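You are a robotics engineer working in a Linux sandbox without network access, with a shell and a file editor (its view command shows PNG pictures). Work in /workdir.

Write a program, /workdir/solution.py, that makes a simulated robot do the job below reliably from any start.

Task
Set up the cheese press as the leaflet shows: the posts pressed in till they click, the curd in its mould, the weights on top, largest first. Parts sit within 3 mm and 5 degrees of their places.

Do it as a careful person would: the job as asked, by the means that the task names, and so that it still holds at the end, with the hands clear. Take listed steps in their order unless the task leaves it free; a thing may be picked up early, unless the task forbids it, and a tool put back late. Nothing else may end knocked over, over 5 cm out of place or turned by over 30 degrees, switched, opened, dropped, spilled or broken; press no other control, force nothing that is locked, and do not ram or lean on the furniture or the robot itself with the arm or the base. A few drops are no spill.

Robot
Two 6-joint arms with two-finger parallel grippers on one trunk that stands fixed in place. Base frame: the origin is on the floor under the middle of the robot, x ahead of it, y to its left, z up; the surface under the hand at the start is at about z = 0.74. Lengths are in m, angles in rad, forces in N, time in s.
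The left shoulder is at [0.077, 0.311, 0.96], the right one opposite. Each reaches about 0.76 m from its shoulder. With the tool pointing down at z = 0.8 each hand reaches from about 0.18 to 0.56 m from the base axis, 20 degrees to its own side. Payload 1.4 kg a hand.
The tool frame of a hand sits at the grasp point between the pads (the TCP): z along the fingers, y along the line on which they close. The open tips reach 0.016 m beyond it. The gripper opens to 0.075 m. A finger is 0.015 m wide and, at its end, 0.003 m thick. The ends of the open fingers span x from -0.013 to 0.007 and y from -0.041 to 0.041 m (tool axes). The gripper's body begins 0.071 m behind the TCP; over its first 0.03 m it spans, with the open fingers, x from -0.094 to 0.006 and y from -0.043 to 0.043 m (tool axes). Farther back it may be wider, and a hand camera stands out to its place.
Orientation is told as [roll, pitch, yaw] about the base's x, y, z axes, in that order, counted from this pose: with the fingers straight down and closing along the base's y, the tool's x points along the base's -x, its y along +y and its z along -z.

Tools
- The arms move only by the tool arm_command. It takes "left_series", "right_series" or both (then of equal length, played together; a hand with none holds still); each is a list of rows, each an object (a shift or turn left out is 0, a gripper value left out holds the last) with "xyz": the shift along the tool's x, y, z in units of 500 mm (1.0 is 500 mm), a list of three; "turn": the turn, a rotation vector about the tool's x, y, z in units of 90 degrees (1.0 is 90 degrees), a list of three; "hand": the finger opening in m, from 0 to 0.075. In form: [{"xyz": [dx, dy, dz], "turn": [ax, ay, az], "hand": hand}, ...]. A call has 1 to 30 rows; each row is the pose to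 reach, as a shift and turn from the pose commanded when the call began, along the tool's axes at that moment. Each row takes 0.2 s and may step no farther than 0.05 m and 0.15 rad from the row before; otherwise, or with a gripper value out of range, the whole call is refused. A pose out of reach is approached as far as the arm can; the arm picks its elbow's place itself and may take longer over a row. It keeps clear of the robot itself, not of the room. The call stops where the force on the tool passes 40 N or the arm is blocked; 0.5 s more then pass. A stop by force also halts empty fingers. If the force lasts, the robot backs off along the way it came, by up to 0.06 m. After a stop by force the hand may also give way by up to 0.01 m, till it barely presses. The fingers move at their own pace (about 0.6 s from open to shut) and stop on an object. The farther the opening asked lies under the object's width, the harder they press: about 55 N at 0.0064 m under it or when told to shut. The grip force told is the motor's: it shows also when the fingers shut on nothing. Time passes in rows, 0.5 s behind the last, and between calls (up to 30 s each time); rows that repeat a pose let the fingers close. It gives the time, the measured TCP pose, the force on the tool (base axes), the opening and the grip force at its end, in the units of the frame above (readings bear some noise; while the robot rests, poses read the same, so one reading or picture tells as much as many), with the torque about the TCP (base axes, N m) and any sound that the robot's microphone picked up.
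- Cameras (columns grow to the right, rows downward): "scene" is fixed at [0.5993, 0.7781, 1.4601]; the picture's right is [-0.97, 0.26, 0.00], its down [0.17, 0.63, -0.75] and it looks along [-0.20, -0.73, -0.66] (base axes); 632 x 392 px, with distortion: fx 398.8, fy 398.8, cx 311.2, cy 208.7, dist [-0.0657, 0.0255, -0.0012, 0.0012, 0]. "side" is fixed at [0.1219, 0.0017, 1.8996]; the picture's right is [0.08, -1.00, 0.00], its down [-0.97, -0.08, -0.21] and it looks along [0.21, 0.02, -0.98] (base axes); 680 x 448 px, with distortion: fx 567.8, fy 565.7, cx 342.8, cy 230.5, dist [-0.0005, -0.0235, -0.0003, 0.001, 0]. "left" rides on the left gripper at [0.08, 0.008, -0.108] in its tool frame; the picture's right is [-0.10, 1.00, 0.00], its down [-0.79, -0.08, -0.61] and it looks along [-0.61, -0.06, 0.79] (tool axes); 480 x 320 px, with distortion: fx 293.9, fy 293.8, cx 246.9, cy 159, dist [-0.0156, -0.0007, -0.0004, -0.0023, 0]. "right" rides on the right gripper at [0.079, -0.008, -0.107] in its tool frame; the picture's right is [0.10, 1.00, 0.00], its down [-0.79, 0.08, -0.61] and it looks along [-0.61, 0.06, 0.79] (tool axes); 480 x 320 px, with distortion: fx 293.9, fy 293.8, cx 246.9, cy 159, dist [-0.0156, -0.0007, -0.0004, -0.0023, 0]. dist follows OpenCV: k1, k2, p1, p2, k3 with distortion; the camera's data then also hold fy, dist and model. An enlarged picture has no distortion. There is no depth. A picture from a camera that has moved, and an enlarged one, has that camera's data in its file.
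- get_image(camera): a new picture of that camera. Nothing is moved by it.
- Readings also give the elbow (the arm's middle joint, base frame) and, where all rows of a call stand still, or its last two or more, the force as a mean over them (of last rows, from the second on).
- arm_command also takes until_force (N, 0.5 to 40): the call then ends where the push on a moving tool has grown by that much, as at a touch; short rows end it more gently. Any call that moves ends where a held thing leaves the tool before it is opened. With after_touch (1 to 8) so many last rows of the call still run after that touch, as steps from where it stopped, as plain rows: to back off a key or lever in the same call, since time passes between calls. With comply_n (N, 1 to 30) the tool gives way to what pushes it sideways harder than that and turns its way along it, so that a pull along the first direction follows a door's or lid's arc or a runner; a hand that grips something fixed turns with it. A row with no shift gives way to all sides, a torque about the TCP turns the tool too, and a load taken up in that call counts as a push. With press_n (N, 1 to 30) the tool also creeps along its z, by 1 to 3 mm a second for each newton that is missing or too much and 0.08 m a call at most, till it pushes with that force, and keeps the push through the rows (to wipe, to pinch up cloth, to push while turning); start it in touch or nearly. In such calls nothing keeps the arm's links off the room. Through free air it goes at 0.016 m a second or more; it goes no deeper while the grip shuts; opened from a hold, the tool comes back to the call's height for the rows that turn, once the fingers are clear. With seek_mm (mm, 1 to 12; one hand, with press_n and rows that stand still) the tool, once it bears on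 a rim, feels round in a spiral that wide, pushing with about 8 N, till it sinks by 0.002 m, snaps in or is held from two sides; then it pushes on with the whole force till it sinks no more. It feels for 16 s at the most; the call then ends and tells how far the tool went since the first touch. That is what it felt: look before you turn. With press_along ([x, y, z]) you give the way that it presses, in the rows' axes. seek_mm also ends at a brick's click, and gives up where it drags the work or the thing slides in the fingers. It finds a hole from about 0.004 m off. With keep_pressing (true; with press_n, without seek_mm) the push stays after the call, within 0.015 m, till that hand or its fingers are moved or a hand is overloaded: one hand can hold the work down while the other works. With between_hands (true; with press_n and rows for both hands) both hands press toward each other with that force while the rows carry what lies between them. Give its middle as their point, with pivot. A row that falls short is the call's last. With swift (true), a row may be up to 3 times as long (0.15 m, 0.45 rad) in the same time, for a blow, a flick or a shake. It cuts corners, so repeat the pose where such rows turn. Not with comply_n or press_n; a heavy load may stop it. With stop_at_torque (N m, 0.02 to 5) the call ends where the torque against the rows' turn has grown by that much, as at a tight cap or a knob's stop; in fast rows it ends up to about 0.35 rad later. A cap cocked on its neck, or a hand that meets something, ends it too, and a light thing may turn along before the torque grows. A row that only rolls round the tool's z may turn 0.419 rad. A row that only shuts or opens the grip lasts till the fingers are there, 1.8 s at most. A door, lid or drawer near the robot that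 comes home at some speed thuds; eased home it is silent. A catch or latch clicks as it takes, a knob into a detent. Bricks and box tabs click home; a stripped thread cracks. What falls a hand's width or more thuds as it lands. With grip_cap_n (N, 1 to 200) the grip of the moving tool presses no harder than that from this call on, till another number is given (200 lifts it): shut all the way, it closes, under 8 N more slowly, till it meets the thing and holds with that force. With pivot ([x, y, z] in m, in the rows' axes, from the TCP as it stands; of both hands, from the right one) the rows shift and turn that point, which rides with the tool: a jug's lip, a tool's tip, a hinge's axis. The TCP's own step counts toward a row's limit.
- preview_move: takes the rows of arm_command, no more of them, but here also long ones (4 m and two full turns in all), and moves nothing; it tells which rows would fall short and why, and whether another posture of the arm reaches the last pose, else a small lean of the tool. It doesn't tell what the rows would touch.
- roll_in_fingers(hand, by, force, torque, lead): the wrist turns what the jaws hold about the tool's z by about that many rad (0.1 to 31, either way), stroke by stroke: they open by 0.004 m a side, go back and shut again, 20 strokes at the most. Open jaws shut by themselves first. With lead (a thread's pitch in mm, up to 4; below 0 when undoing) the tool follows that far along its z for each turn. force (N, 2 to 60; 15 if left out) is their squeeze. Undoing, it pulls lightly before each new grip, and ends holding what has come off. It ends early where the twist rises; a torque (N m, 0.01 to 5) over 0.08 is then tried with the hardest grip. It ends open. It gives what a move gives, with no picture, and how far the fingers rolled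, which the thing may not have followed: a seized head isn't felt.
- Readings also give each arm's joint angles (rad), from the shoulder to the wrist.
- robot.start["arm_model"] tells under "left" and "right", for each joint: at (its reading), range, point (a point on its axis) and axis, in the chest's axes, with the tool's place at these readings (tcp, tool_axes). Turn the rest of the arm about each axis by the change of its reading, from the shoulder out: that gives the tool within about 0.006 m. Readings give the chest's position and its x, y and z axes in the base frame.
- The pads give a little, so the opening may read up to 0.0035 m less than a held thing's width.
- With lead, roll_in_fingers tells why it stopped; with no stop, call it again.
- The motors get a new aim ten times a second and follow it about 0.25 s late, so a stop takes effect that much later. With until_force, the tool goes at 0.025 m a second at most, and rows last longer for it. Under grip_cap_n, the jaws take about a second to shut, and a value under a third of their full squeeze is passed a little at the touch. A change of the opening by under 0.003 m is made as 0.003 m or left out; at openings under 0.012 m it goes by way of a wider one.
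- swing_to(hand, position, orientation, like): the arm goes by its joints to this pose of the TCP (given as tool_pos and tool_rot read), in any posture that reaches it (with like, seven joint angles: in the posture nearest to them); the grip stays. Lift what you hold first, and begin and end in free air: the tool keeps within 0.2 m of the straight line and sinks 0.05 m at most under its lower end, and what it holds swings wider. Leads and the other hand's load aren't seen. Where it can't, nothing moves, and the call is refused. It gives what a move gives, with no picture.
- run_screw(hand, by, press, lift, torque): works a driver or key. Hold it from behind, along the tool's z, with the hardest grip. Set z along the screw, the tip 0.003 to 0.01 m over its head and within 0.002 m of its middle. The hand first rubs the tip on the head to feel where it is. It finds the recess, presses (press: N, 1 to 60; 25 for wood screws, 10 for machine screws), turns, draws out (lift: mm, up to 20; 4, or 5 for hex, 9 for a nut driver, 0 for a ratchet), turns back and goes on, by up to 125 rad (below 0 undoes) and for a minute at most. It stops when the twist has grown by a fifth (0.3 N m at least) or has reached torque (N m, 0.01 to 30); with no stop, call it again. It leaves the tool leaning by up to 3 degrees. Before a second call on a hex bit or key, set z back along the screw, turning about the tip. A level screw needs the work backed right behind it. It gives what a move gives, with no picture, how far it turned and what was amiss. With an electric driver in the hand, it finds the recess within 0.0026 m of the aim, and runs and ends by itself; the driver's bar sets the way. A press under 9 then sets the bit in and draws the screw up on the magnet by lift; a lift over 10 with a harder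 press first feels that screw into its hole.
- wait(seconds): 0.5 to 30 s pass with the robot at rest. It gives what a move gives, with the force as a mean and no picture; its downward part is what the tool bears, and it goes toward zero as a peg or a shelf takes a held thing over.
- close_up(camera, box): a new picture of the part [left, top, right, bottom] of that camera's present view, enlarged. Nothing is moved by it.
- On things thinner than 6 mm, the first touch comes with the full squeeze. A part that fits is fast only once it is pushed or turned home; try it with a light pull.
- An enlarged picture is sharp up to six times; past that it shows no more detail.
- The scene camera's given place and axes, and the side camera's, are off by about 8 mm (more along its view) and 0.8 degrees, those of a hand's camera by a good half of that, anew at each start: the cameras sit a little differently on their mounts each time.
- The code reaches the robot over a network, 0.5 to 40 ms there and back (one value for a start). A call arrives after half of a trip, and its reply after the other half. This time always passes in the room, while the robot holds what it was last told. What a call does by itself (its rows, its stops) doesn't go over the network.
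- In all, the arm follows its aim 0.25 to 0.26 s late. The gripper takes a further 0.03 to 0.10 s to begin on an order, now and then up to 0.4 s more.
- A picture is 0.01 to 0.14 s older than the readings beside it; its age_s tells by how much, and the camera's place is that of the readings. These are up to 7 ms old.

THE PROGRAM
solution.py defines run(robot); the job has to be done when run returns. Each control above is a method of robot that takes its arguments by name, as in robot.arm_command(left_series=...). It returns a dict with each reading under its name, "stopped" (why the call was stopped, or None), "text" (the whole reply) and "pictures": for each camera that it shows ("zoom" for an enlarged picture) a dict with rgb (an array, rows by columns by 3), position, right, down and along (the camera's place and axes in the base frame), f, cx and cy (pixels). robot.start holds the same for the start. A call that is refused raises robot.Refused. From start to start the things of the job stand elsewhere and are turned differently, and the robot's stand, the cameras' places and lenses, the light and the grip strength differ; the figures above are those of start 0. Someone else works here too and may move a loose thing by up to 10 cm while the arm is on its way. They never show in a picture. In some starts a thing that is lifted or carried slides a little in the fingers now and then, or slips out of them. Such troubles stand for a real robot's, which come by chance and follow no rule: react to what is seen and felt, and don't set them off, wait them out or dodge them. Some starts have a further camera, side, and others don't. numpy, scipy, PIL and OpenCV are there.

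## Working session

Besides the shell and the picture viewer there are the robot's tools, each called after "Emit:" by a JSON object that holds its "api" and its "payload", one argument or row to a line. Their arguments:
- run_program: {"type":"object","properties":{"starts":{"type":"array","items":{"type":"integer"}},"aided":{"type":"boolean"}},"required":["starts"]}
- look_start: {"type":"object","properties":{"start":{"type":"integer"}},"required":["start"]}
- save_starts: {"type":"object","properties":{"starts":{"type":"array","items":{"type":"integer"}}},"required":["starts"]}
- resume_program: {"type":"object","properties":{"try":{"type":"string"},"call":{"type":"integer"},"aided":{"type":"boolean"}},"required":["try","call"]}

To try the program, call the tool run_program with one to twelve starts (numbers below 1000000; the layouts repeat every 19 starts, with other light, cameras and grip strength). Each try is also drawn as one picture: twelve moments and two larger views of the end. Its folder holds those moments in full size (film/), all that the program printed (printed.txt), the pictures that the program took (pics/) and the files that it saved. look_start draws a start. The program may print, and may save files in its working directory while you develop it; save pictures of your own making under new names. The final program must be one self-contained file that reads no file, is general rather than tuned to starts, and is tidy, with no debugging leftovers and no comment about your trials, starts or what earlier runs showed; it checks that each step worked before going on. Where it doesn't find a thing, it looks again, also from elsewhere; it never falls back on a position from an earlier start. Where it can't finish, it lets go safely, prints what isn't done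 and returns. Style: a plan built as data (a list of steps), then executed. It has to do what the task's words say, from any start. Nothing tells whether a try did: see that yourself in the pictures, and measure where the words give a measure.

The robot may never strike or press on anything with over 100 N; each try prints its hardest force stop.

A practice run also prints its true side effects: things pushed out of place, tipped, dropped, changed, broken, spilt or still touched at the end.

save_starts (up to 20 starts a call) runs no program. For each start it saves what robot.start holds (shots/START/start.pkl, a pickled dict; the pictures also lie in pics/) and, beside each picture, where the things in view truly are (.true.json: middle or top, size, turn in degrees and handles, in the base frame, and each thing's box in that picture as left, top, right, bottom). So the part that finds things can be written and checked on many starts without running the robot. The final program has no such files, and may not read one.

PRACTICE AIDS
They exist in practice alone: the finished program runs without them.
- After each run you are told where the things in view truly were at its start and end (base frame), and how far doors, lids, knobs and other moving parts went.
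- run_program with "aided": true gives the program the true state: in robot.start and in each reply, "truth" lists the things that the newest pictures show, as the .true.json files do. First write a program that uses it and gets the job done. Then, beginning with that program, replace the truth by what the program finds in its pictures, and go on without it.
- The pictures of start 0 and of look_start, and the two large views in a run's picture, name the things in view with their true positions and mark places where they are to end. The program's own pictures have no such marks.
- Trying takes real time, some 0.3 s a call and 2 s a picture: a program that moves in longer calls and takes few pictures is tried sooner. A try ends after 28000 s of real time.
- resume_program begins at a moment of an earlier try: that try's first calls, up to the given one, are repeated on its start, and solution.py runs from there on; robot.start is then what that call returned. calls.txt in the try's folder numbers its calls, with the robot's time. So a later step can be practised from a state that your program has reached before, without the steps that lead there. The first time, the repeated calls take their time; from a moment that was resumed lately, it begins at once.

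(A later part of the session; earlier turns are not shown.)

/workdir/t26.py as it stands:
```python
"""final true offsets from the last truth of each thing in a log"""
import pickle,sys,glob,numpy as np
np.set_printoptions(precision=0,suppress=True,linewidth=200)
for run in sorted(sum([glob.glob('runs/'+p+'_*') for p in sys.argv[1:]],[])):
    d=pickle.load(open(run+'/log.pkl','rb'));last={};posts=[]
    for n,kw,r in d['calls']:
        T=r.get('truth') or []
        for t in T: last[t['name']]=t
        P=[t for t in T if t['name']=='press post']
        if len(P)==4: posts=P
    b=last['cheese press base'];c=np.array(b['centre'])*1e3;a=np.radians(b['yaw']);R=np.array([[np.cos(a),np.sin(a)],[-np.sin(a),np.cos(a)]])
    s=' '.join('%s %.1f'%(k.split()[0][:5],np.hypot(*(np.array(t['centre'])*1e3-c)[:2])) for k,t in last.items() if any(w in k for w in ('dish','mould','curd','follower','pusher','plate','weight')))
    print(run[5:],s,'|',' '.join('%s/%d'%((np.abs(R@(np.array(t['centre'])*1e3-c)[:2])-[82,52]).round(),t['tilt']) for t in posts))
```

Emit:
{"api": "run_program", "payload": {
  "starts": [158,180,183,177,190,192,193,194,195,197,186,189],
  "aided": true
}}

```text
start 158: the program ran to its end; ended at 1434 s after 1007 calls; force stops 0; side effects: none; picture: runs/032_start158/film.png
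truly, at the start (base frame, m): cheese press base middle [0.525, 0.01, 0.757], turned -90.0 degrees; whey dish middle [0.374, 0.139, 0.758], turned 160.0 degrees; cheese mould middle [0.53, 0.197, 0.777], turned -90.0 degrees; round of curd middle [0.53, 0.422, 0.764], turned -112.0 degrees; follower middle [0.453, 0.378, 0.762], turned -179.0 degrees; pusher block middle [0.518, 0.269, 0.765], turned 150.0 degrees; pressing plate middle [0.574, -0.262, 0.799], turned -91.0 degrees; large press weight middle [0.437, -0.256, 0.762], turned -91.0 degrees; middle press weight middle [0.348, -0.322, 0.758], turned -140.0 degrees; small press weight middle [0.439, -0.167, 0.762], turned -91.0 degrees; press post middle [0.61, 0.37, 0.818], turned -90.0 degrees; press post middle [0.61, 0.31, 0.818], turned -90.0 degrees; press post middle [0.61, 0.25, 0.818], turned -90.0 degrees; press post middle [0.61, 0.19, 0.818], turned -90.0 degrees; right cheese board middle [0.512, -0.261, 0.744], turned -91.0 degrees; left cheese board middle [0.505, 0.28, 0.755], turned -90.0 degrees
truly, at the end (base frame, m): cheese press base middle [0.524, 0.01, 0.757], turned -90.0 degrees; whey dish middle [0.524, 0.01, 0.78], turned -176.0 degrees; cheese mould middle [0.524, 0.01, 0.801], turned -110.0 degrees; round of curd middle [0.523, 0.01, 0.795], turned -158.0 degrees; follower middle [0.525, 0.011, 0.827], turned 142.0 degrees; pusher block middle [0.525, 0.011, 0.839], turned 127.0 degrees; pressing plate middle [0.525, 0.01, 0.905], turned -90.0 degrees; large press weight middle [0.524, 0.011, 0.881], turned -69.0 degrees; middle press weight middle [0.311, -0.338, 0.765], turned -66.0 degrees; small press weight middle [0.439, -0.167, 0.762], turned -91.0 degrees; press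 post middle [0.472, 0.091, 0.825], turned -127.0 degrees; press post middle [0.473, -0.073, 0.825], turned -134.0 degrees; press post middle [0.576, 0.092, 0.825], turned -105.0 degrees; press post middle [0.577, -0.072, 0.825], turned -110.0 degrees; left cheese board middle [0.504, 0.28, 0.755], turned -90.0 degrees; right cheese board middle [0.512, -0.261, 0.744], turned -91.0 degrees
Trying to press post 2 in till it clicks: it is not where it was.
Trying to put the middle weight in its place: it slipped out of the right hand.
Trying to put the middle weight in its place: it slipped out of the right hand.
Stopped: the middle weight is not to be found. Not done: put the middle weight in its place; put the small weight in its place
calls 1007 real 2064 cpu 171

start 180: the program ran to its end; ended at 1136 s after 775 calls; force stops 0; side effects: none; picture: runs/032_start180/film.png
truly, at the start (base frame, m): cheese press base middle [0.298, 0.077, 0.757], turned -84.0 degrees; whey dish middle [0.239, 0.26, 0.76], turned -12.0 degrees; cheese mould middle [0.383, 0.344, 0.777], turned -123.0 degrees; round of curd middle [0.471, 0.503, 0.758], turned -109.0 degrees; follower middle [0.27, 0.383, 0.762], turned 27.0 degrees; pusher block middle [0.196, 0.381, 0.761], turned -104.0 degrees; pressing plate middle [0.433, -0.307, 0.799], turned 114.0 degrees; large press weight middle [0.268, -0.194, 0.762], turned 146.0 degrees; middle press weight middle [0.205, -0.288, 0.76], turned 117.0 degrees; small press weight middle [0.27, -0.075, 0.759], turned 95.0 degrees; press post middle [0.46, 0.42, 0.818], turned -90.0 degrees; press post middle [0.46, 0.36, 0.818], turned -90.0 degrees; press post middle [0.46, 0.3, 0.818], turned -90.0 degrees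; press post middle [0.46, 0.24, 0.818], turned -90.0 degrees; right cheese board middle [0.355, -0.21, 0.744], turned -90.0 degrees; left cheese board middle [0.355, 0.33, 0.755], turned -90.0 degrees
truly, at the end (base frame, m): cheese press base middle [0.298, 0.077, 0.757], turned -84.0 degrees; whey dish middle [0.298, 0.076, 0.78], turned -53.0 degrees; cheese mould middle [0.298, 0.077, 0.801], turned -166.0 degrees; round of curd middle [0.298, 0.076, 0.795], turned -174.0 degrees; follower middle [0.298, 0.077, 0.827], turned -34.0 degrees; pusher block middle [0.298, 0.076, 0.838], turned 158.0 degrees; pressing plate middle [0.299, 0.078, 0.904], turned 96.0 degrees; large press weight middle [0.298, 0.078, 0.881], turned 136.0 degrees; middle press weight middle [0.298, 0.078, 0.908], turned 74.0 degrees; small press weight middle [0.299, 0.078, 0.934], turned 75.0 degrees; press post middle [0.238, 0.153, 0.825], turned -144.0 degrees; press post middle [0.342, 0.164, 0.825], turned -122.0 degrees; press post middle [0.255, -0.01, 0.825], turned -144.0 degrees; press post middle [0.358, 0.0, 0.825], turned -129.0 degrees; left cheese board middle [0.355, 0.33, 0.755], turned -90.0 degrees; right cheese board middle [0.355, -0.21, 0.744], turned -90.0 degrees
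Trying to put the middle weight in its place: it slipped out of the right hand.
calls 775 real 1755 cpu 165

start 183: the program ran to its end; ended at 1135 s after 801 calls; force stops 0; side effects: none; picture: runs/032_start183/film.png
truly, at the start (base frame, m): cheese press base middle [0.37, -0.011, 0.757], turned 0.0 degrees; whey dish middle [0.221, 0.181, 0.76], turned -180.0 degrees; cheese mould middle [0.38, 0.147, 0.777], turned -90.0 degrees; round of curd middle [0.433, 0.394, 0.758], turned -171.0 degrees; follower middle [0.303, 0.353, 0.762], turned -26.0 degrees; pusher block middle [0.364, 0.251, 0.765], turned -137.0 degrees; pressing plate middle [0.423, -0.3, 0.799], turned -86.0 degrees; large press weight middle [0.311, -0.346, 0.762], turned 100.0 degrees; middle press weight middle [0.228, -0.435, 0.76], turned -32.0 degrees; small press weight middle [0.271, -0.193, 0.762], turned 16.0 degrees; press post middle [0.46, 0.32, 0.818], turned -90.0 degrees; press post middle [0.46, 0.26, 0.818], turned -90.0 degrees; press post middle [0.46, 0.2, 0.818], turned -90.0 degrees; press post middle [0.46, 0.14, 0.818], turned -90.0 degrees; right cheese board middle [0.361, -0.304, 0.744], turned -86.0 degrees; left cheese board middle [0.355, 0.23, 0.755], turned -90.0 degrees
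truly, at the end (base frame, m): cheese press base middle [0.37, -0.011, 0.757], turned 0.0 degrees; whey dish middle [0.369, -0.011, 0.78], turned -180.0 degrees; cheese mould middle [0.371, -0.01, 0.801], turned -104.0 degrees; round of curd middle [0.371, -0.01, 0.795], turned 134.0 degrees; follower middle [0.371, -0.011, 0.827], turned -106.0 degrees; pusher block middle [0.37, -0.011, 0.838], turned -174.0 degrees; pressing plate middle [0.371, -0.01, 0.904], turned -1.0 degrees; large press weight middle [0.371, -0.011, 0.881], turned -170.0 degrees; middle press weight middle [0.371, -0.01, 0.908], turned 113.0 degrees; small press weight middle [0.372, -0.01, 0.934], turned -6.0 degrees; press post middle [0.289, 0.042, 0.825], turned -143.0 degrees; press post middle [0.288, -0.062, 0.825], turned -144.0 degrees; press post middle [0.453, 0.041, 0.825], turned -112.0 degrees; press post middle [0.452, -0.063, 0.825], turned -121.0 degrees; right cheese board middle [0.361, -0.304, 0.744], turned -86.0 degrees; left cheese board middle [0.355, 0.23, 0.755], turned -90.0 degrees
calls 801 real 1744 cpu 170

start 177: the program ran to its end; ended at 1364 s after 942 calls; force stops 0; side effects: none; picture: runs/032_start177/film.png
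truly, at the start (base frame, m): cheese press base middle [0.525, 0.01, 0.757], turned -90.0 degrees; whey dish middle [0.374, 0.139, 0.758], turned 160.0 degrees; cheese mould middle [0.53, 0.197, 0.777], turned -90.0 degrees; round of curd middle [0.53, 0.422, 0.764], turned -112.0 degrees; follower middle [0.453, 0.378, 0.762], turned -179.0 degrees; pusher block middle [0.518, 0.269, 0.765], turned 149.0 degrees; pressing plate middle [0.574, -0.262, 0.799], turned -91.0 degrees; large press weight middle [0.437, -0.257, 0.762], turned -91.0 degrees; middle press weight middle [0.348, -0.322, 0.758], turned -140.0 degrees; small press weight middle [0.439, -0.168, 0.762], turned -91.0 degrees; press post middle [0.61, 0.37, 0.818], turned -90.0 degrees; press post middle [0.61, 0.31, 0.818], turned -90.0 degrees; press post middle [0.61, 0.25, 0.818], turned -90.0 degrees; press post middle [0.61, 0.19, 0.818], turned -90.0 degrees; left cheese board middle [0.505, 0.28, 0.755], turned -90.0 degrees; right cheese board middle [0.512, -0.261, 0.744], turned -91.0 degrees
truly, at the end (base frame, m): cheese press base middle [0.525, 0.01, 0.757], turned -90.0 degrees; whey dish middle [0.526, 0.009, 0.78], turned 173.0 degrees; cheese mould middle [0.525, 0.01, 0.801], turned -108.0 degrees; round of curd middle [0.525, 0.011, 0.795], turned -162.0 degrees; follower middle [0.525, 0.01, 0.827], turned 139.0 degrees; pusher block middle [0.525, 0.01, 0.838], turned 127.0 degrees; pressing plate middle [0.526, 0.011, 0.904], turned -90.0 degrees; large press weight middle [0.525, 0.011, 0.881], turned -69.0 degrees; middle press weight middle [0.525, 0.01, 0.908], turned -66.0 degrees; small press weight middle [0.525, 0.011, 0.934], turned -76.0 degrees; press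 post middle [0.473, 0.092, 0.825], turned -129.0 degrees; press post middle [0.473, -0.072, 0.825], turned -135.0 degrees; press post middle [0.577, 0.092, 0.825], turned -108.0 degrees; press post middle [0.577, -0.072, 0.825], turned -96.0 degrees; right cheese board middle [0.512, -0.261, 0.744], turned -91.0 degrees; left cheese board middle [0.504, 0.28, 0.755], turned -90.0 degrees
Trying to put the mould in its place: it slipped out of the left hand.
Trying to put the mould in its place: it is not where it was.
Trying to put the small weight in its place: it slipped out of the right hand.
calls 942 real 2038 cpu 173

start 190: the program ran to its end; ended at 1141 s after 818 calls; force stops 0; side effects: none; picture: runs/032_start190/film.png
truly, at the start (base frame, m): cheese press base middle [0.355, -0.038, 0.757], turned 177.0 degrees; whey dish middle [0.329, 0.154, 0.76], turned 76.0 degrees; cheese mould middle [0.43, 0.147, 0.777], turned -90.0 degrees; round of curd middle [0.495, 0.408, 0.758], turned 69.0 degrees; follower middle [0.325, 0.328, 0.762], turned -54.0 degrees; pusher block middle [0.42, 0.32, 0.765], turned -103.0 degrees; pressing plate middle [0.515, -0.384, 0.799], turned 116.0 degrees; large press weight middle [0.33, -0.307, 0.762], turned -90.0 degrees; middle press weight middle [0.278, -0.441, 0.761], turned 25.0 degrees; small press weight middle [0.33, -0.218, 0.762], turned -90.0 degrees; press post middle [0.51, 0.32, 0.818], turned -90.0 degrees; press post middle [0.51, 0.26, 0.818], turned -90.0 degrees; press post middle [0.51, 0.2, 0.818], turned -90.0 degrees; press post middle [0.51, 0.14, 0.818], turned -90.0 degrees; left cheese board middle [0.405, 0.23, 0.755], turned -90.0 degrees; right cheese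 board middle [0.405, -0.31, 0.744], turned -90.0 degrees
truly, at the end (base frame, m): cheese press base middle [0.355, -0.038, 0.757], turned 177.0 degrees; whey dish middle [0.355, -0.038, 0.78], turned 50.0 degrees; cheese mould middle [0.355, -0.037, 0.801], turned -114.0 degrees; round of curd middle [0.356, -0.037, 0.795], turned 9.0 degrees; follower middle [0.355, -0.038, 0.827], turned -109.0 degrees; pusher block middle [0.355, -0.038, 0.838], turned -156.0 degrees; pressing plate middle [0.355, -0.037, 0.904], turned 177.0 degrees; large press weight middle [0.355, -0.036, 0.881], turned -26.0 degrees; middle press weight middle [0.355, -0.036, 0.908], turned 125.0 degrees; small press weight middle [0.355, -0.037, 0.934], turned -63.0 degrees; press post middle [0.276, 0.018, 0.825], turned -145.0 degrees; press post middle [0.27, -0.085, 0.825], turned -154.0 degrees; press post middle [0.439, 0.01, 0.825], turned -116.0 degrees; press post middle [0.434, -0.094, 0.825], turned -130.0 degrees; right cheese board middle [0.405, -0.31, 0.744], turned -90.0 degrees; left cheese board middle [0.405, 0.23, 0.755], turned -90.0 degrees
calls 818 real 1699 cpu 153

start 192: the program ran to its end; ended at 1228 s after 885 calls; force stops 0; side effects: none; picture: runs/032_start192/film.png
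truly, at the start (base frame, m): cheese press base middle [0.43, -0.002, 0.757], turned -76.0 degrees; whey dish middle [0.425, 0.215, 0.76], turned -90.0 degrees; cheese mould middle [0.53, 0.197, 0.777], turned -90.0 degrees; round of curd middle [0.531, 0.385, 0.767], turned 40.0 degrees; follower middle [0.399, 0.37, 0.762], turned -13.0 degrees; pusher block middle [0.525, 0.259, 0.765], turned 2.0 degrees; pressing plate middle [0.581, -0.349, 0.799], turned 177.0 degrees; large press weight middle [0.426, -0.27, 0.762], turned -89.0 degrees; middle press weight middle [0.356, -0.376, 0.761], turned -11.0 degrees; small press weight middle [0.424, -0.181, 0.762], turned -89.0 degrees; press post middle [0.61, 0.37, 0.818], turned -90.0 degrees; press post middle [0.61, 0.31, 0.818], turned -90.0 degrees; press post middle [0.61, 0.25, 0.818], turned -90.0 degrees; press post middle [0.61, 0.19, 0.818], turned -90.0 degrees; right cheese board middle [0.501, -0.271, 0.744], turned -89.0 degrees; left cheese board middle [0.505, 0.28, 0.755], turned -90.0 degrees
truly, at the end (base frame, m): cheese press base middle [0.43, -0.002, 0.757], turned -76.0 degrees; whey dish middle [0.43, -0.002, 0.78], turned -58.0 degrees; cheese mould middle [0.431, -0.002, 0.801], turned -106.0 degrees; round of curd middle [0.432, -0.002, 0.795], turned -7.0 degrees; follower middle [0.432, -0.002, 0.827], turned -60.0 degrees; pusher block middle [0.432, -0.002, 0.838], turned -29.0 degrees; pressing plate middle [0.431, -0.001, 0.904], turned -76.0 degrees; large press weight middle [0.43, -0.002, 0.881], turned -60.0 degrees; middle press weight middle [0.431, -0.002, 0.908], turned 3.0 degrees; small press weight middle [0.432, -0.002, 0.934], turned -68.0 degrees; press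 post middle [0.36, 0.065, 0.825], turned -136.0 degrees; press post middle [0.461, 0.09, 0.825], turned -124.0 degrees; press post middle [0.399, -0.094, 0.825], turned -130.0 degrees; press post middle [0.5, -0.07, 0.825], turned -98.0 degrees; right cheese board middle [0.501, -0.271, 0.744], turned -89.0 degrees; left cheese board middle [0.504, 0.28, 0.755], turned -90.0 degrees
Trying to put post 1 in its place: the left hand is held back.
calls 885 real 1850 cpu 161

start 193: the program ran to its end; ended at 1280 s after 912 calls; force stops 0; side effects: none; picture: runs/032_start193/film.png
truly, at the start (base frame, m): cheese press base middle [0.359, -0.107, 0.757], turned -119.0 degrees; whey dish middle [0.325, 0.115, 0.76], turned -90.0 degrees; cheese mould middle [0.43, 0.097, 0.777], turned -90.0 degrees; round of curd middle [0.49, 0.322, 0.764], turned 174.0 degrees; follower middle [0.322, 0.287, 0.762], turned 14.0 degrees; pusher block middle [0.413, 0.188, 0.765], turned 149.0 degrees; pressing plate middle [0.468, -0.383, 0.799], turned -91.0 degrees; large press weight middle [0.245, -0.432, 0.758], turned 71.0 degrees; middle press weight middle [0.329, -0.47, 0.762], turned -91.0 degrees; small press weight middle [0.333, -0.288, 0.762], turned -91.0 degrees; press post middle [0.51, 0.27, 0.818], turned -90.0 degrees; press post middle [0.51, 0.21, 0.818], turned -90.0 degrees; press post middle [0.51, 0.15, 0.818], turned -90.0 degrees; press post middle [0.51, 0.09, 0.818], turned -90.0 degrees; right cheese board middle [0.406, -0.382, 0.744], turned -91.0 degrees; left cheese board middle [0.405, 0.18, 0.755], turned -90.0 degrees
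truly, at the end (base frame, m): cheese press base middle [0.359, -0.107, 0.757], turned -119.0 degrees; whey dish middle [0.359, -0.107, 0.78], turned -35.0 degrees; cheese mould middle [0.359, -0.107, 0.801], turned -118.0 degrees; round of curd middle [0.36, -0.107, 0.795], turned 13.0 degrees; follower middle [0.359, -0.107, 0.827], turned -17.0 degrees; pusher block middle [0.359, -0.107, 0.838], turned 108.0 degrees; pressing plate middle [0.359, -0.107, 0.904], turned -119.0 degrees; large press weight middle [0.359, -0.106, 0.881], turned 1.0 degrees; middle press weight middle [0.359, -0.107, 0.908], turned -30.0 degrees; small press weight middle [0.359, -0.108, 0.934], turned -52.0 degrees; press post middle [0.353, -0.01, 0.825], turned -134.0 degrees; press post middle [0.274, -0.153, 0.825], turned -146.0 degrees; press post middle [0.444, -0.06, 0.825], turned -117.0 degrees; press post middle [0.365, -0.204, 0.825], turned -137.0 degrees; right cheese board middle [0.406, -0.382, 0.744], turned -91.0 degrees; left cheese board middle [0.405, 0.18, 0.755], turned -90.0 degrees
Trying to put post 1 in its place: the left hand is held back.
calls 912 real 1877 cpu 173

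start 194: the program ran to its end; ended at 1122 s after 769 calls; force stops 0; side effects: none; picture: runs/032_start194/film.png
truly, at the start (base frame, m): cheese press base middle [0.363, 0.017, 0.757], turned -100.0 degrees; whey dish middle [0.261, 0.223, 0.76], turned 47.0 degrees; cheese mould middle [0.38, 0.197, 0.777], turned -90.0 degrees; round of curd middle [0.488, 0.455, 0.758], turned -121.0 degrees; follower middle [0.24, 0.373, 0.762], turned -170.0 degrees; pusher block middle [0.367, 0.334, 0.765], turned -85.0 degrees; pressing plate middle [0.417, -0.26, 0.799], turned -90.0 degrees; large press weight middle [0.264, -0.31, 0.762], turned 81.0 degrees; middle press weight middle [0.266, -0.393, 0.76], turned -113.0 degrees; small press weight middle [0.28, -0.168, 0.762], turned -90.0 degrees; press post middle [0.46, 0.37, 0.818], turned -90.0 degrees; press post middle [0.46, 0.31, 0.818], turned -90.0 degrees; press post middle [0.46, 0.25, 0.818], turned -90.0 degrees; press post middle [0.46, 0.19, 0.818], turned -90.0 degrees; left cheese board middle [0.355, 0.28, 0.755], turned -90.0 degrees; right cheese board middle [0.355, -0.26, 0.744], turned -90.0 degrees
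truly, at the end (base frame, m): cheese press base middle [0.363, 0.017, 0.757], turned -100.0 degrees; cheese mould middle [0.363, 0.018, 0.801], turned -114.0 degrees; round of curd middle [0.364, 0.019, 0.795], turned 177.0 degrees; follower middle [0.364, 0.017, 0.827], turned 106.0 degrees; pusher block middle [0.363, 0.018, 0.838], turned -132.0 degrees; pressing plate middle [0.364, 0.018, 0.904], turned -100.0 degrees; large press weight middle [0.363, 0.018, 0.881], turned -172.0 degrees; middle press weight middle [0.364, 0.017, 0.908], turned -2.0 degrees; small press weight middle [0.363, 0.018, 0.934], turned -107.0 degrees; press post middle [0.326, 0.107, 0.825], turned -134.0 degrees; press post middle [0.428, 0.089, 0.825], turned -121.0 degrees; press post middle [0.297, -0.055, 0.825], turned -138.0 degrees; press post middle [0.4, -0.072, 0.825], turned -130.0 degrees; left cheese board middle [0.355, 0.28, 0.755], turned -90.0 degrees; right cheese board middle [0.355, -0.26, 0.744], turned -90.0 degrees
Trying to put the follower in its place: it is not where it was.
calls 769 real 1742 cpu 173

start 195: the program ran to its end; ended at 1146 s after 799 calls; force stops 0; side effects: none; picture: runs/032_start195/film.png
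truly, at the start (base frame, m): cheese press base middle [0.44, 0.047, 0.757], turned -107.0 degrees; whey dish middle [0.426, 0.258, 0.76], turned -90.0 degrees; cheese mould middle [0.531, 0.24, 0.777], turned -90.0 degrees; round of curd middle [0.576, 0.495, 0.758], turned 1.0 degrees; follower middle [0.395, 0.406, 0.762], turned 23.0 degrees; pusher block middle [0.531, 0.328, 0.765], turned -90.0 degrees; pressing plate middle [0.568, -0.229, 0.799], turned -84.0 degrees; large press weight middle [0.45, -0.231, 0.762], turned -72.0 degrees; middle press weight middle [0.346, -0.292, 0.758], turned 154.0 degrees; small press weight middle [0.423, -0.151, 0.762], turned -84.0 degrees; press post middle [0.611, 0.412, 0.818], turned -90.0 degrees; press post middle [0.611, 0.352, 0.818], turned -90.0 degrees; press post middle [0.611, 0.292, 0.818], turned -90.0 degrees; press post middle [0.611, 0.232, 0.818], turned -90.0 degrees; right cheese board middle [0.507, -0.235, 0.744], turned -84.0 degrees; left cheese board middle [0.506, 0.323, 0.755], turned -90.0 degrees
truly, at the end (base frame, m): cheese press base middle [0.441, 0.047, 0.757], turned -107.0 degrees; whey dish middle [0.441, 0.046, 0.78], turned -82.0 degrees; cheese mould middle [0.44, 0.046, 0.801], turned -126.0 degrees; round of curd middle [0.441, 0.047, 0.795], turned -49.0 degrees; follower middle [0.441, 0.046, 0.827], turned -23.0 degrees; pusher block middle [0.441, 0.046, 0.838], turned -129.0 degrees; pressing plate middle [0.441, 0.048, 0.904], turned -107.0 degrees; large press weight middle [0.441, 0.048, 0.881], turned -43.0 degrees; middle press weight middle [0.441, 0.047, 0.908], turned 153.0 degrees; small press weight middle [0.441, 0.047, 0.934], turned -71.0 degrees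; press post middle [0.415, 0.14, 0.825], turned -129.0 degrees; press post middle [0.367, -0.016, 0.825], turned -141.0 degrees; press post middle [0.514, 0.11, 0.825], turned -114.0 degrees; press post middle [0.466, -0.047, 0.825], turned -123.0 degrees; left cheese board middle [0.505, 0.323, 0.755], turned -90.0 degrees; right cheese board middle [0.507, -0.235, 0.744], turned -84.0 degrees
calls 799 real 1688 cpu 143

start 197: the program ran to its end; ended at 1188 s after 839 calls; force stops 0; side effects: none; picture: runs/032_start197/film.png
truly, at the start (base frame, m): cheese press base middle [0.425, 0.01, 0.757], turned -90.0 degrees; whey dish middle [0.279, 0.196, 0.76], turned -143.0 degrees; cheese mould middle [0.43, 0.197, 0.777], turned -90.0 degrees; round of curd middle [0.517, 0.457, 0.758], turned 70.0 degrees; follower middle [0.294, 0.394, 0.762], turned 139.0 degrees; pusher block middle [0.418, 0.268, 0.765], turned 87.0 degrees; pressing plate middle [0.506, -0.341, 0.799], turned -112.0 degrees; large press weight middle [0.297, -0.271, 0.762], turned -132.0 degrees; middle press weight middle [0.319, -0.377, 0.762], turned -67.0 degrees; small press weight middle [0.327, -0.128, 0.76], turned 82.0 degrees; press post middle [0.51, 0.37, 0.818], turned -90.0 degrees; press post middle [0.51, 0.31, 0.818], turned -90.0 degrees; press post middle [0.51, 0.25, 0.818], turned -90.0 degrees; press post middle [0.51, 0.19, 0.818], turned -90.0 degrees; left cheese board middle [0.405, 0.28, 0.755], turned -90.0 degrees; right cheese board middle [0.416, -0.262, 0.744], turned -89.0 degrees
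truly, at the end (base frame, m): cheese press base middle [0.425, 0.01, 0.757], turned -90.0 degrees; whey dish middle [0.425, 0.009, 0.78], turned -130.0 degrees; cheese mould middle [0.424, 0.009, 0.801], turned -97.0 degrees; round of curd middle [0.425, 0.01, 0.795], turned 17.0 degrees; follower middle [0.425, 0.01, 0.827], turned 56.0 degrees; pusher block middle [0.425, 0.009, 0.838], turned 60.0 degrees; pressing plate middle [0.425, 0.01, 0.904], turned -90.0 degrees; large press weight middle [0.426, 0.011, 0.881], turned -139.0 degrees; middle press weight middle [0.425, 0.011, 0.908], turned 15.0 degrees; small press weight middle [0.425, 0.01, 0.934], turned 54.0 degrees; press post middle [0.373, 0.092, 0.825], turned -135.0 degrees; press post middle [0.477, 0.092, 0.825], turned -123.0 degrees; press post middle [0.373, -0.072, 0.825], turned -135.0 degrees; press post middle [0.477, -0.072, 0.825], turned -119.0 degrees; left cheese board middle [0.405, 0.28, 0.755], turned -90.0 degrees; right cheese board middle [0.416, -0.262, 0.744], turned -89.0 degrees
calls 839 real 1854 cpu 177

start 186: the program ran to its end; ended at 1058 s after 761 calls; force stops 0; side effects: none; picture: runs/032_start186/film.png
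truly, at the start (base frame, m): cheese press base middle [0.433, 0.111, 0.757], turned 164.0 degrees; whey dish middle [0.326, 0.316, 0.76], turned 61.0 degrees; cheese mould middle [0.486, 0.347, 0.777], turned 64.0 degrees; round of curd middle [0.566, 0.557, 0.758], turned 176.0 degrees; follower middle [0.38, 0.455, 0.762], turned -90.0 degrees; pusher block middle [0.439, 0.457, 0.765], turned 2.0 degrees; pressing plate middle [0.518, -0.173, 0.799], turned -93.0 degrees; large press weight middle [0.381, -0.163, 0.762], turned -93.0 degrees; middle press weight middle [0.305, -0.271, 0.761], turned 39.0 degrees; small press weight middle [0.393, -0.088, 0.762], turned -5.0 degrees; press post middle [0.56, 0.47, 0.818], turned -90.0 degrees; press post middle [0.56, 0.41, 0.818], turned -90.0 degrees; press post middle [0.56, 0.35, 0.818], turned -90.0 degrees; press post middle [0.56, 0.29, 0.818], turned -90.0 degrees; right cheese board middle [0.456, -0.17, 0.744], turned -93.0 degrees; left cheese board middle [0.455, 0.38, 0.755], turned -90.0 degrees
truly, at the end (base frame, m): cheese press base middle [0.433, 0.111, 0.757], turned 164.0 degrees; whey dish middle [0.432, 0.111, 0.78], turned 32.0 degrees; cheese mould middle [0.432, 0.111, 0.801], turned 36.0 degrees; round of curd middle [0.432, 0.11, 0.795], turned 130.0 degrees; follower middle [0.433, 0.111, 0.827], turned -144.0 degrees; pusher block middle [0.433, 0.112, 0.838], turned -48.0 degrees; pressing plate middle [0.433, 0.113, 0.904], turned -16.0 degrees; large press weight middle [0.434, 0.112, 0.881], turned -69.0 degrees; middle press weight middle [0.433, 0.112, 0.908], turned 149.0 degrees; small press weight middle [0.433, 0.113, 0.934], turned 8.0 degrees; press post middle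 [0.369, 0.184, 0.825], turned -129.0 degrees; press post middle [0.34, 0.085, 0.825], turned -152.0 degrees; press post middle [0.526, 0.138, 0.825], turned -114.0 degrees; press post middle [0.497, 0.038, 0.825], turned -119.0 degrees; left cheese board middle [0.455, 0.38, 0.755], turned -90.0 degrees; right cheese board middle [0.456, -0.17, 0.744], turned -93.0 degrees
calls 761 real 1663 cpu 151

start 189: the program ran to its end; ended at 1361 s after 951 calls; force stops 0; side effects: none; picture: runs/032_start189/film.png
truly, at the start (base frame, m): cheese press base middle [0.465, 0.008, 0.757], turned -82.0 degrees; whey dish middle [0.375, 0.215, 0.76], turned -90.0 degrees; cheese mould middle [0.488, 0.198, 0.777], turned 83.0 degrees; round of curd middle [0.516, 0.45, 0.758], turned 71.0 degrees; follower middle [0.344, 0.344, 0.762], turned -122.0 degrees; pusher block middle [0.48, 0.285, 0.765], turned -90.0 degrees; pressing plate middle [0.584, -0.323, 0.799], turned 15.0 degrees; large press weight middle [0.305, -0.269, 0.76], turned -3.0 degrees; middle press weight middle [0.364, -0.375, 0.762], turned 121.0 degrees; small press weight middle [0.375, -0.166, 0.762], turned -87.0 degrees; press post middle [0.56, 0.37, 0.818], turned -90.0 degrees; press post middle [0.56, 0.31, 0.818], turned -90.0 degrees; press post middle [0.56, 0.25, 0.818], turned -90.0 degrees; press post middle [0.56, 0.19, 0.818], turned -90.0 degrees; right cheese board middle [0.455, -0.255, 0.744], turned -87.0 degrees; left cheese board middle [0.455, 0.28, 0.755], turned -90.0 degrees
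truly, at the end (base frame, m): cheese press base middle [0.465, 0.008, 0.757], turned -82.0 degrees; whey dish middle [0.465, 0.009, 0.78], turned -164.0 degrees; cheese mould middle [0.465, 0.008, 0.801], turned 37.0 degrees; round of curd middle [0.463, 0.007, 0.795], turned 13.0 degrees; follower middle [0.465, 0.007, 0.827], turned -171.0 degrees; pusher block middle [0.465, 0.007, 0.838], turned -134.0 degrees; pressing plate middle [0.466, 0.01, 0.904], turned 98.0 degrees; large press weight middle [0.465, 0.009, 0.881], turned -16.0 degrees; middle press weight middle [0.466, 0.009, 0.908], turned 171.0 degrees; small press weight middle [0.466, 0.01, 0.934], turned -74.0 degrees; press post middle [0.402, 0.082, 0.825], turned -128.0 degrees; press post middle [0.504, 0.097, 0.825], turned -111.0 degrees; press post middle [0.426, -0.081, 0.825], turned -127.0 degrees; press post middle [0.528, -0.065, 0.825], turned -102.0 degrees; left cheese board middle [0.455, 0.28, 0.755], turned -90.0 degrees; right cheese board middle [0.455, -0.255, 0.744], turned -87.0 degrees
Trying to put the dish in its place: it is not where it was.
calls 951 real 2014 cpu 178
```

```bash
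cd /workdir && for d in runs/032_*; do cp -n solution.py $d/sol.py; done; ls runs | tail -14; OMP_NUM_THREADS=1 python t26.py 032; wc -l src/*.py; ls runs/032_158
```

```text
031_start187
031_start188
032_start158
032_start177
032_start180
032_start183
032_start186
032_start189
032_start190
032_start192
032_start193
032_start194
032_start195
032_start197
032_start158 whey 0.0 chees 0.0 round 1.0 follo 1.4 pushe 1.4 press 1.0 large 1.0 middl 408.0 small 196.4 | [-1. -0.]/0 [ 1. -1.]/0 [0. 0.]/0 [0. 1.]/0
032_start177 whey 1.4 chees 0.0 round 1.0 follo 0.0 pushe 0.0 press 1.4 large 1.0 middl 0.0 small 1.0 | [ 0. -0.]/0 [0. 0.]/0 [0. 0.]/0 [ 0. -0.]/0
032_start180 whey 1.0 chees 0.0 round 1.0 follo 0.0 pushe 1.0 press 1.4 large 1.0 middl 1.0 small 1.4 | [-0. -0.]/0 [-0.  1.]/0 [ 0. -0.]/0 [ 1. -0.]/0
032_start183 whey 1.0 chees 1.4 round 1.4 follo 1.0 pushe 0.0 press 1.4 large 1.0 middl 1.4 small 2.2 | [-1.  1.]/0 [ 0. -1.]/0 [1. 0.]/0 [0. 0.]/0
032_start186 whey 1.0 chees 1.0 round 1.4 follo 0.0 pushe 1.0 press 2.0 large 1.4 middl 1.0 small 2.0 | [-0.  1.]/0 [ 0. -1.]/0 [-0. -0.]/0 [-0.  1.]/0
032_start189 whey 1.0 chees 0.0 round 2.2 follo 1.0 pushe 1.0 press 2.2 large 1.0 middl 1.4 small 2.2 | [0. 0.]/0 [ 1. -1.]/0 [ 1. -1.]/0 [-1.  0.]/0
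032_start190 whey 0.0 chees 1.0 round 1.4 follo 0.0 pushe 0.0 press 1.0 large 2.0 middl 2.0 small 1.0 | [-0. -0.]/0 [ 0. -1.]/0 [-1.  0.]/0 [-0. -0.]/0
032_start192 whey 0.0 chees 1.0 round 2.0 follo 2.0 pushe 2.0 press 1.4 large 0.0 middl 1.0 small 2.0 | [-0. -0.]/0 [-0.  0.]/0 [-0.  0.]/0 [ 1. -1.]/0
032_start193 whey 0.0 chees 0.0 round 1.0 follo 0.0 pushe 0.0 press 0.0 large 1.0 middl 0.0 small 1.0 | [-0.  0.]/0 [-1.  0.]/0 [ 0. -0.]/0 [-0.  0.]/0
032_start194 whey 1.0 chees 1.0 round 2.2 follo 1.0 pushe 1.0 press 1.4 large 1.0 middl 1.0 small 1.0 | [0. 0.]/0 [ 0. -0.]/0 [0. 0.]/0 [-1. -0.]/0
032_start195 whey 1.0 chees 1.4 round 0.0 follo 1.0 pushe 1.0 press 1.0 large 1.0 middl 0.0 small 0.0 | [-1.  0.]/0 [-0.  0.]/0 [-0. -1.]/0 [ 1. -1.]/0
032_start197 whey 1.0 chees 1.4 round 0.0 follo 0.0 pushe 1.0 press 0.0 large 1.4 middl 1.0 small 0.0 | [ 0. -0.]/0 [0. 0.]/0 [0. 0.]/0 [ 0. -0.]/0
   111 src/a_head.py
   193 src/b_shapes.py
    77 src/c_parts.py
    61 src/d_kinematics.py
   239 src/e_vision.py
   219 src/f_arm.py
   239 src/g_find.py
    77 src/h_calibrate.py
   257 src/i_plan.py
   651 src/j_job.py
  2124 totalls: cannot access 'runs/032_158': No such file or directory
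```

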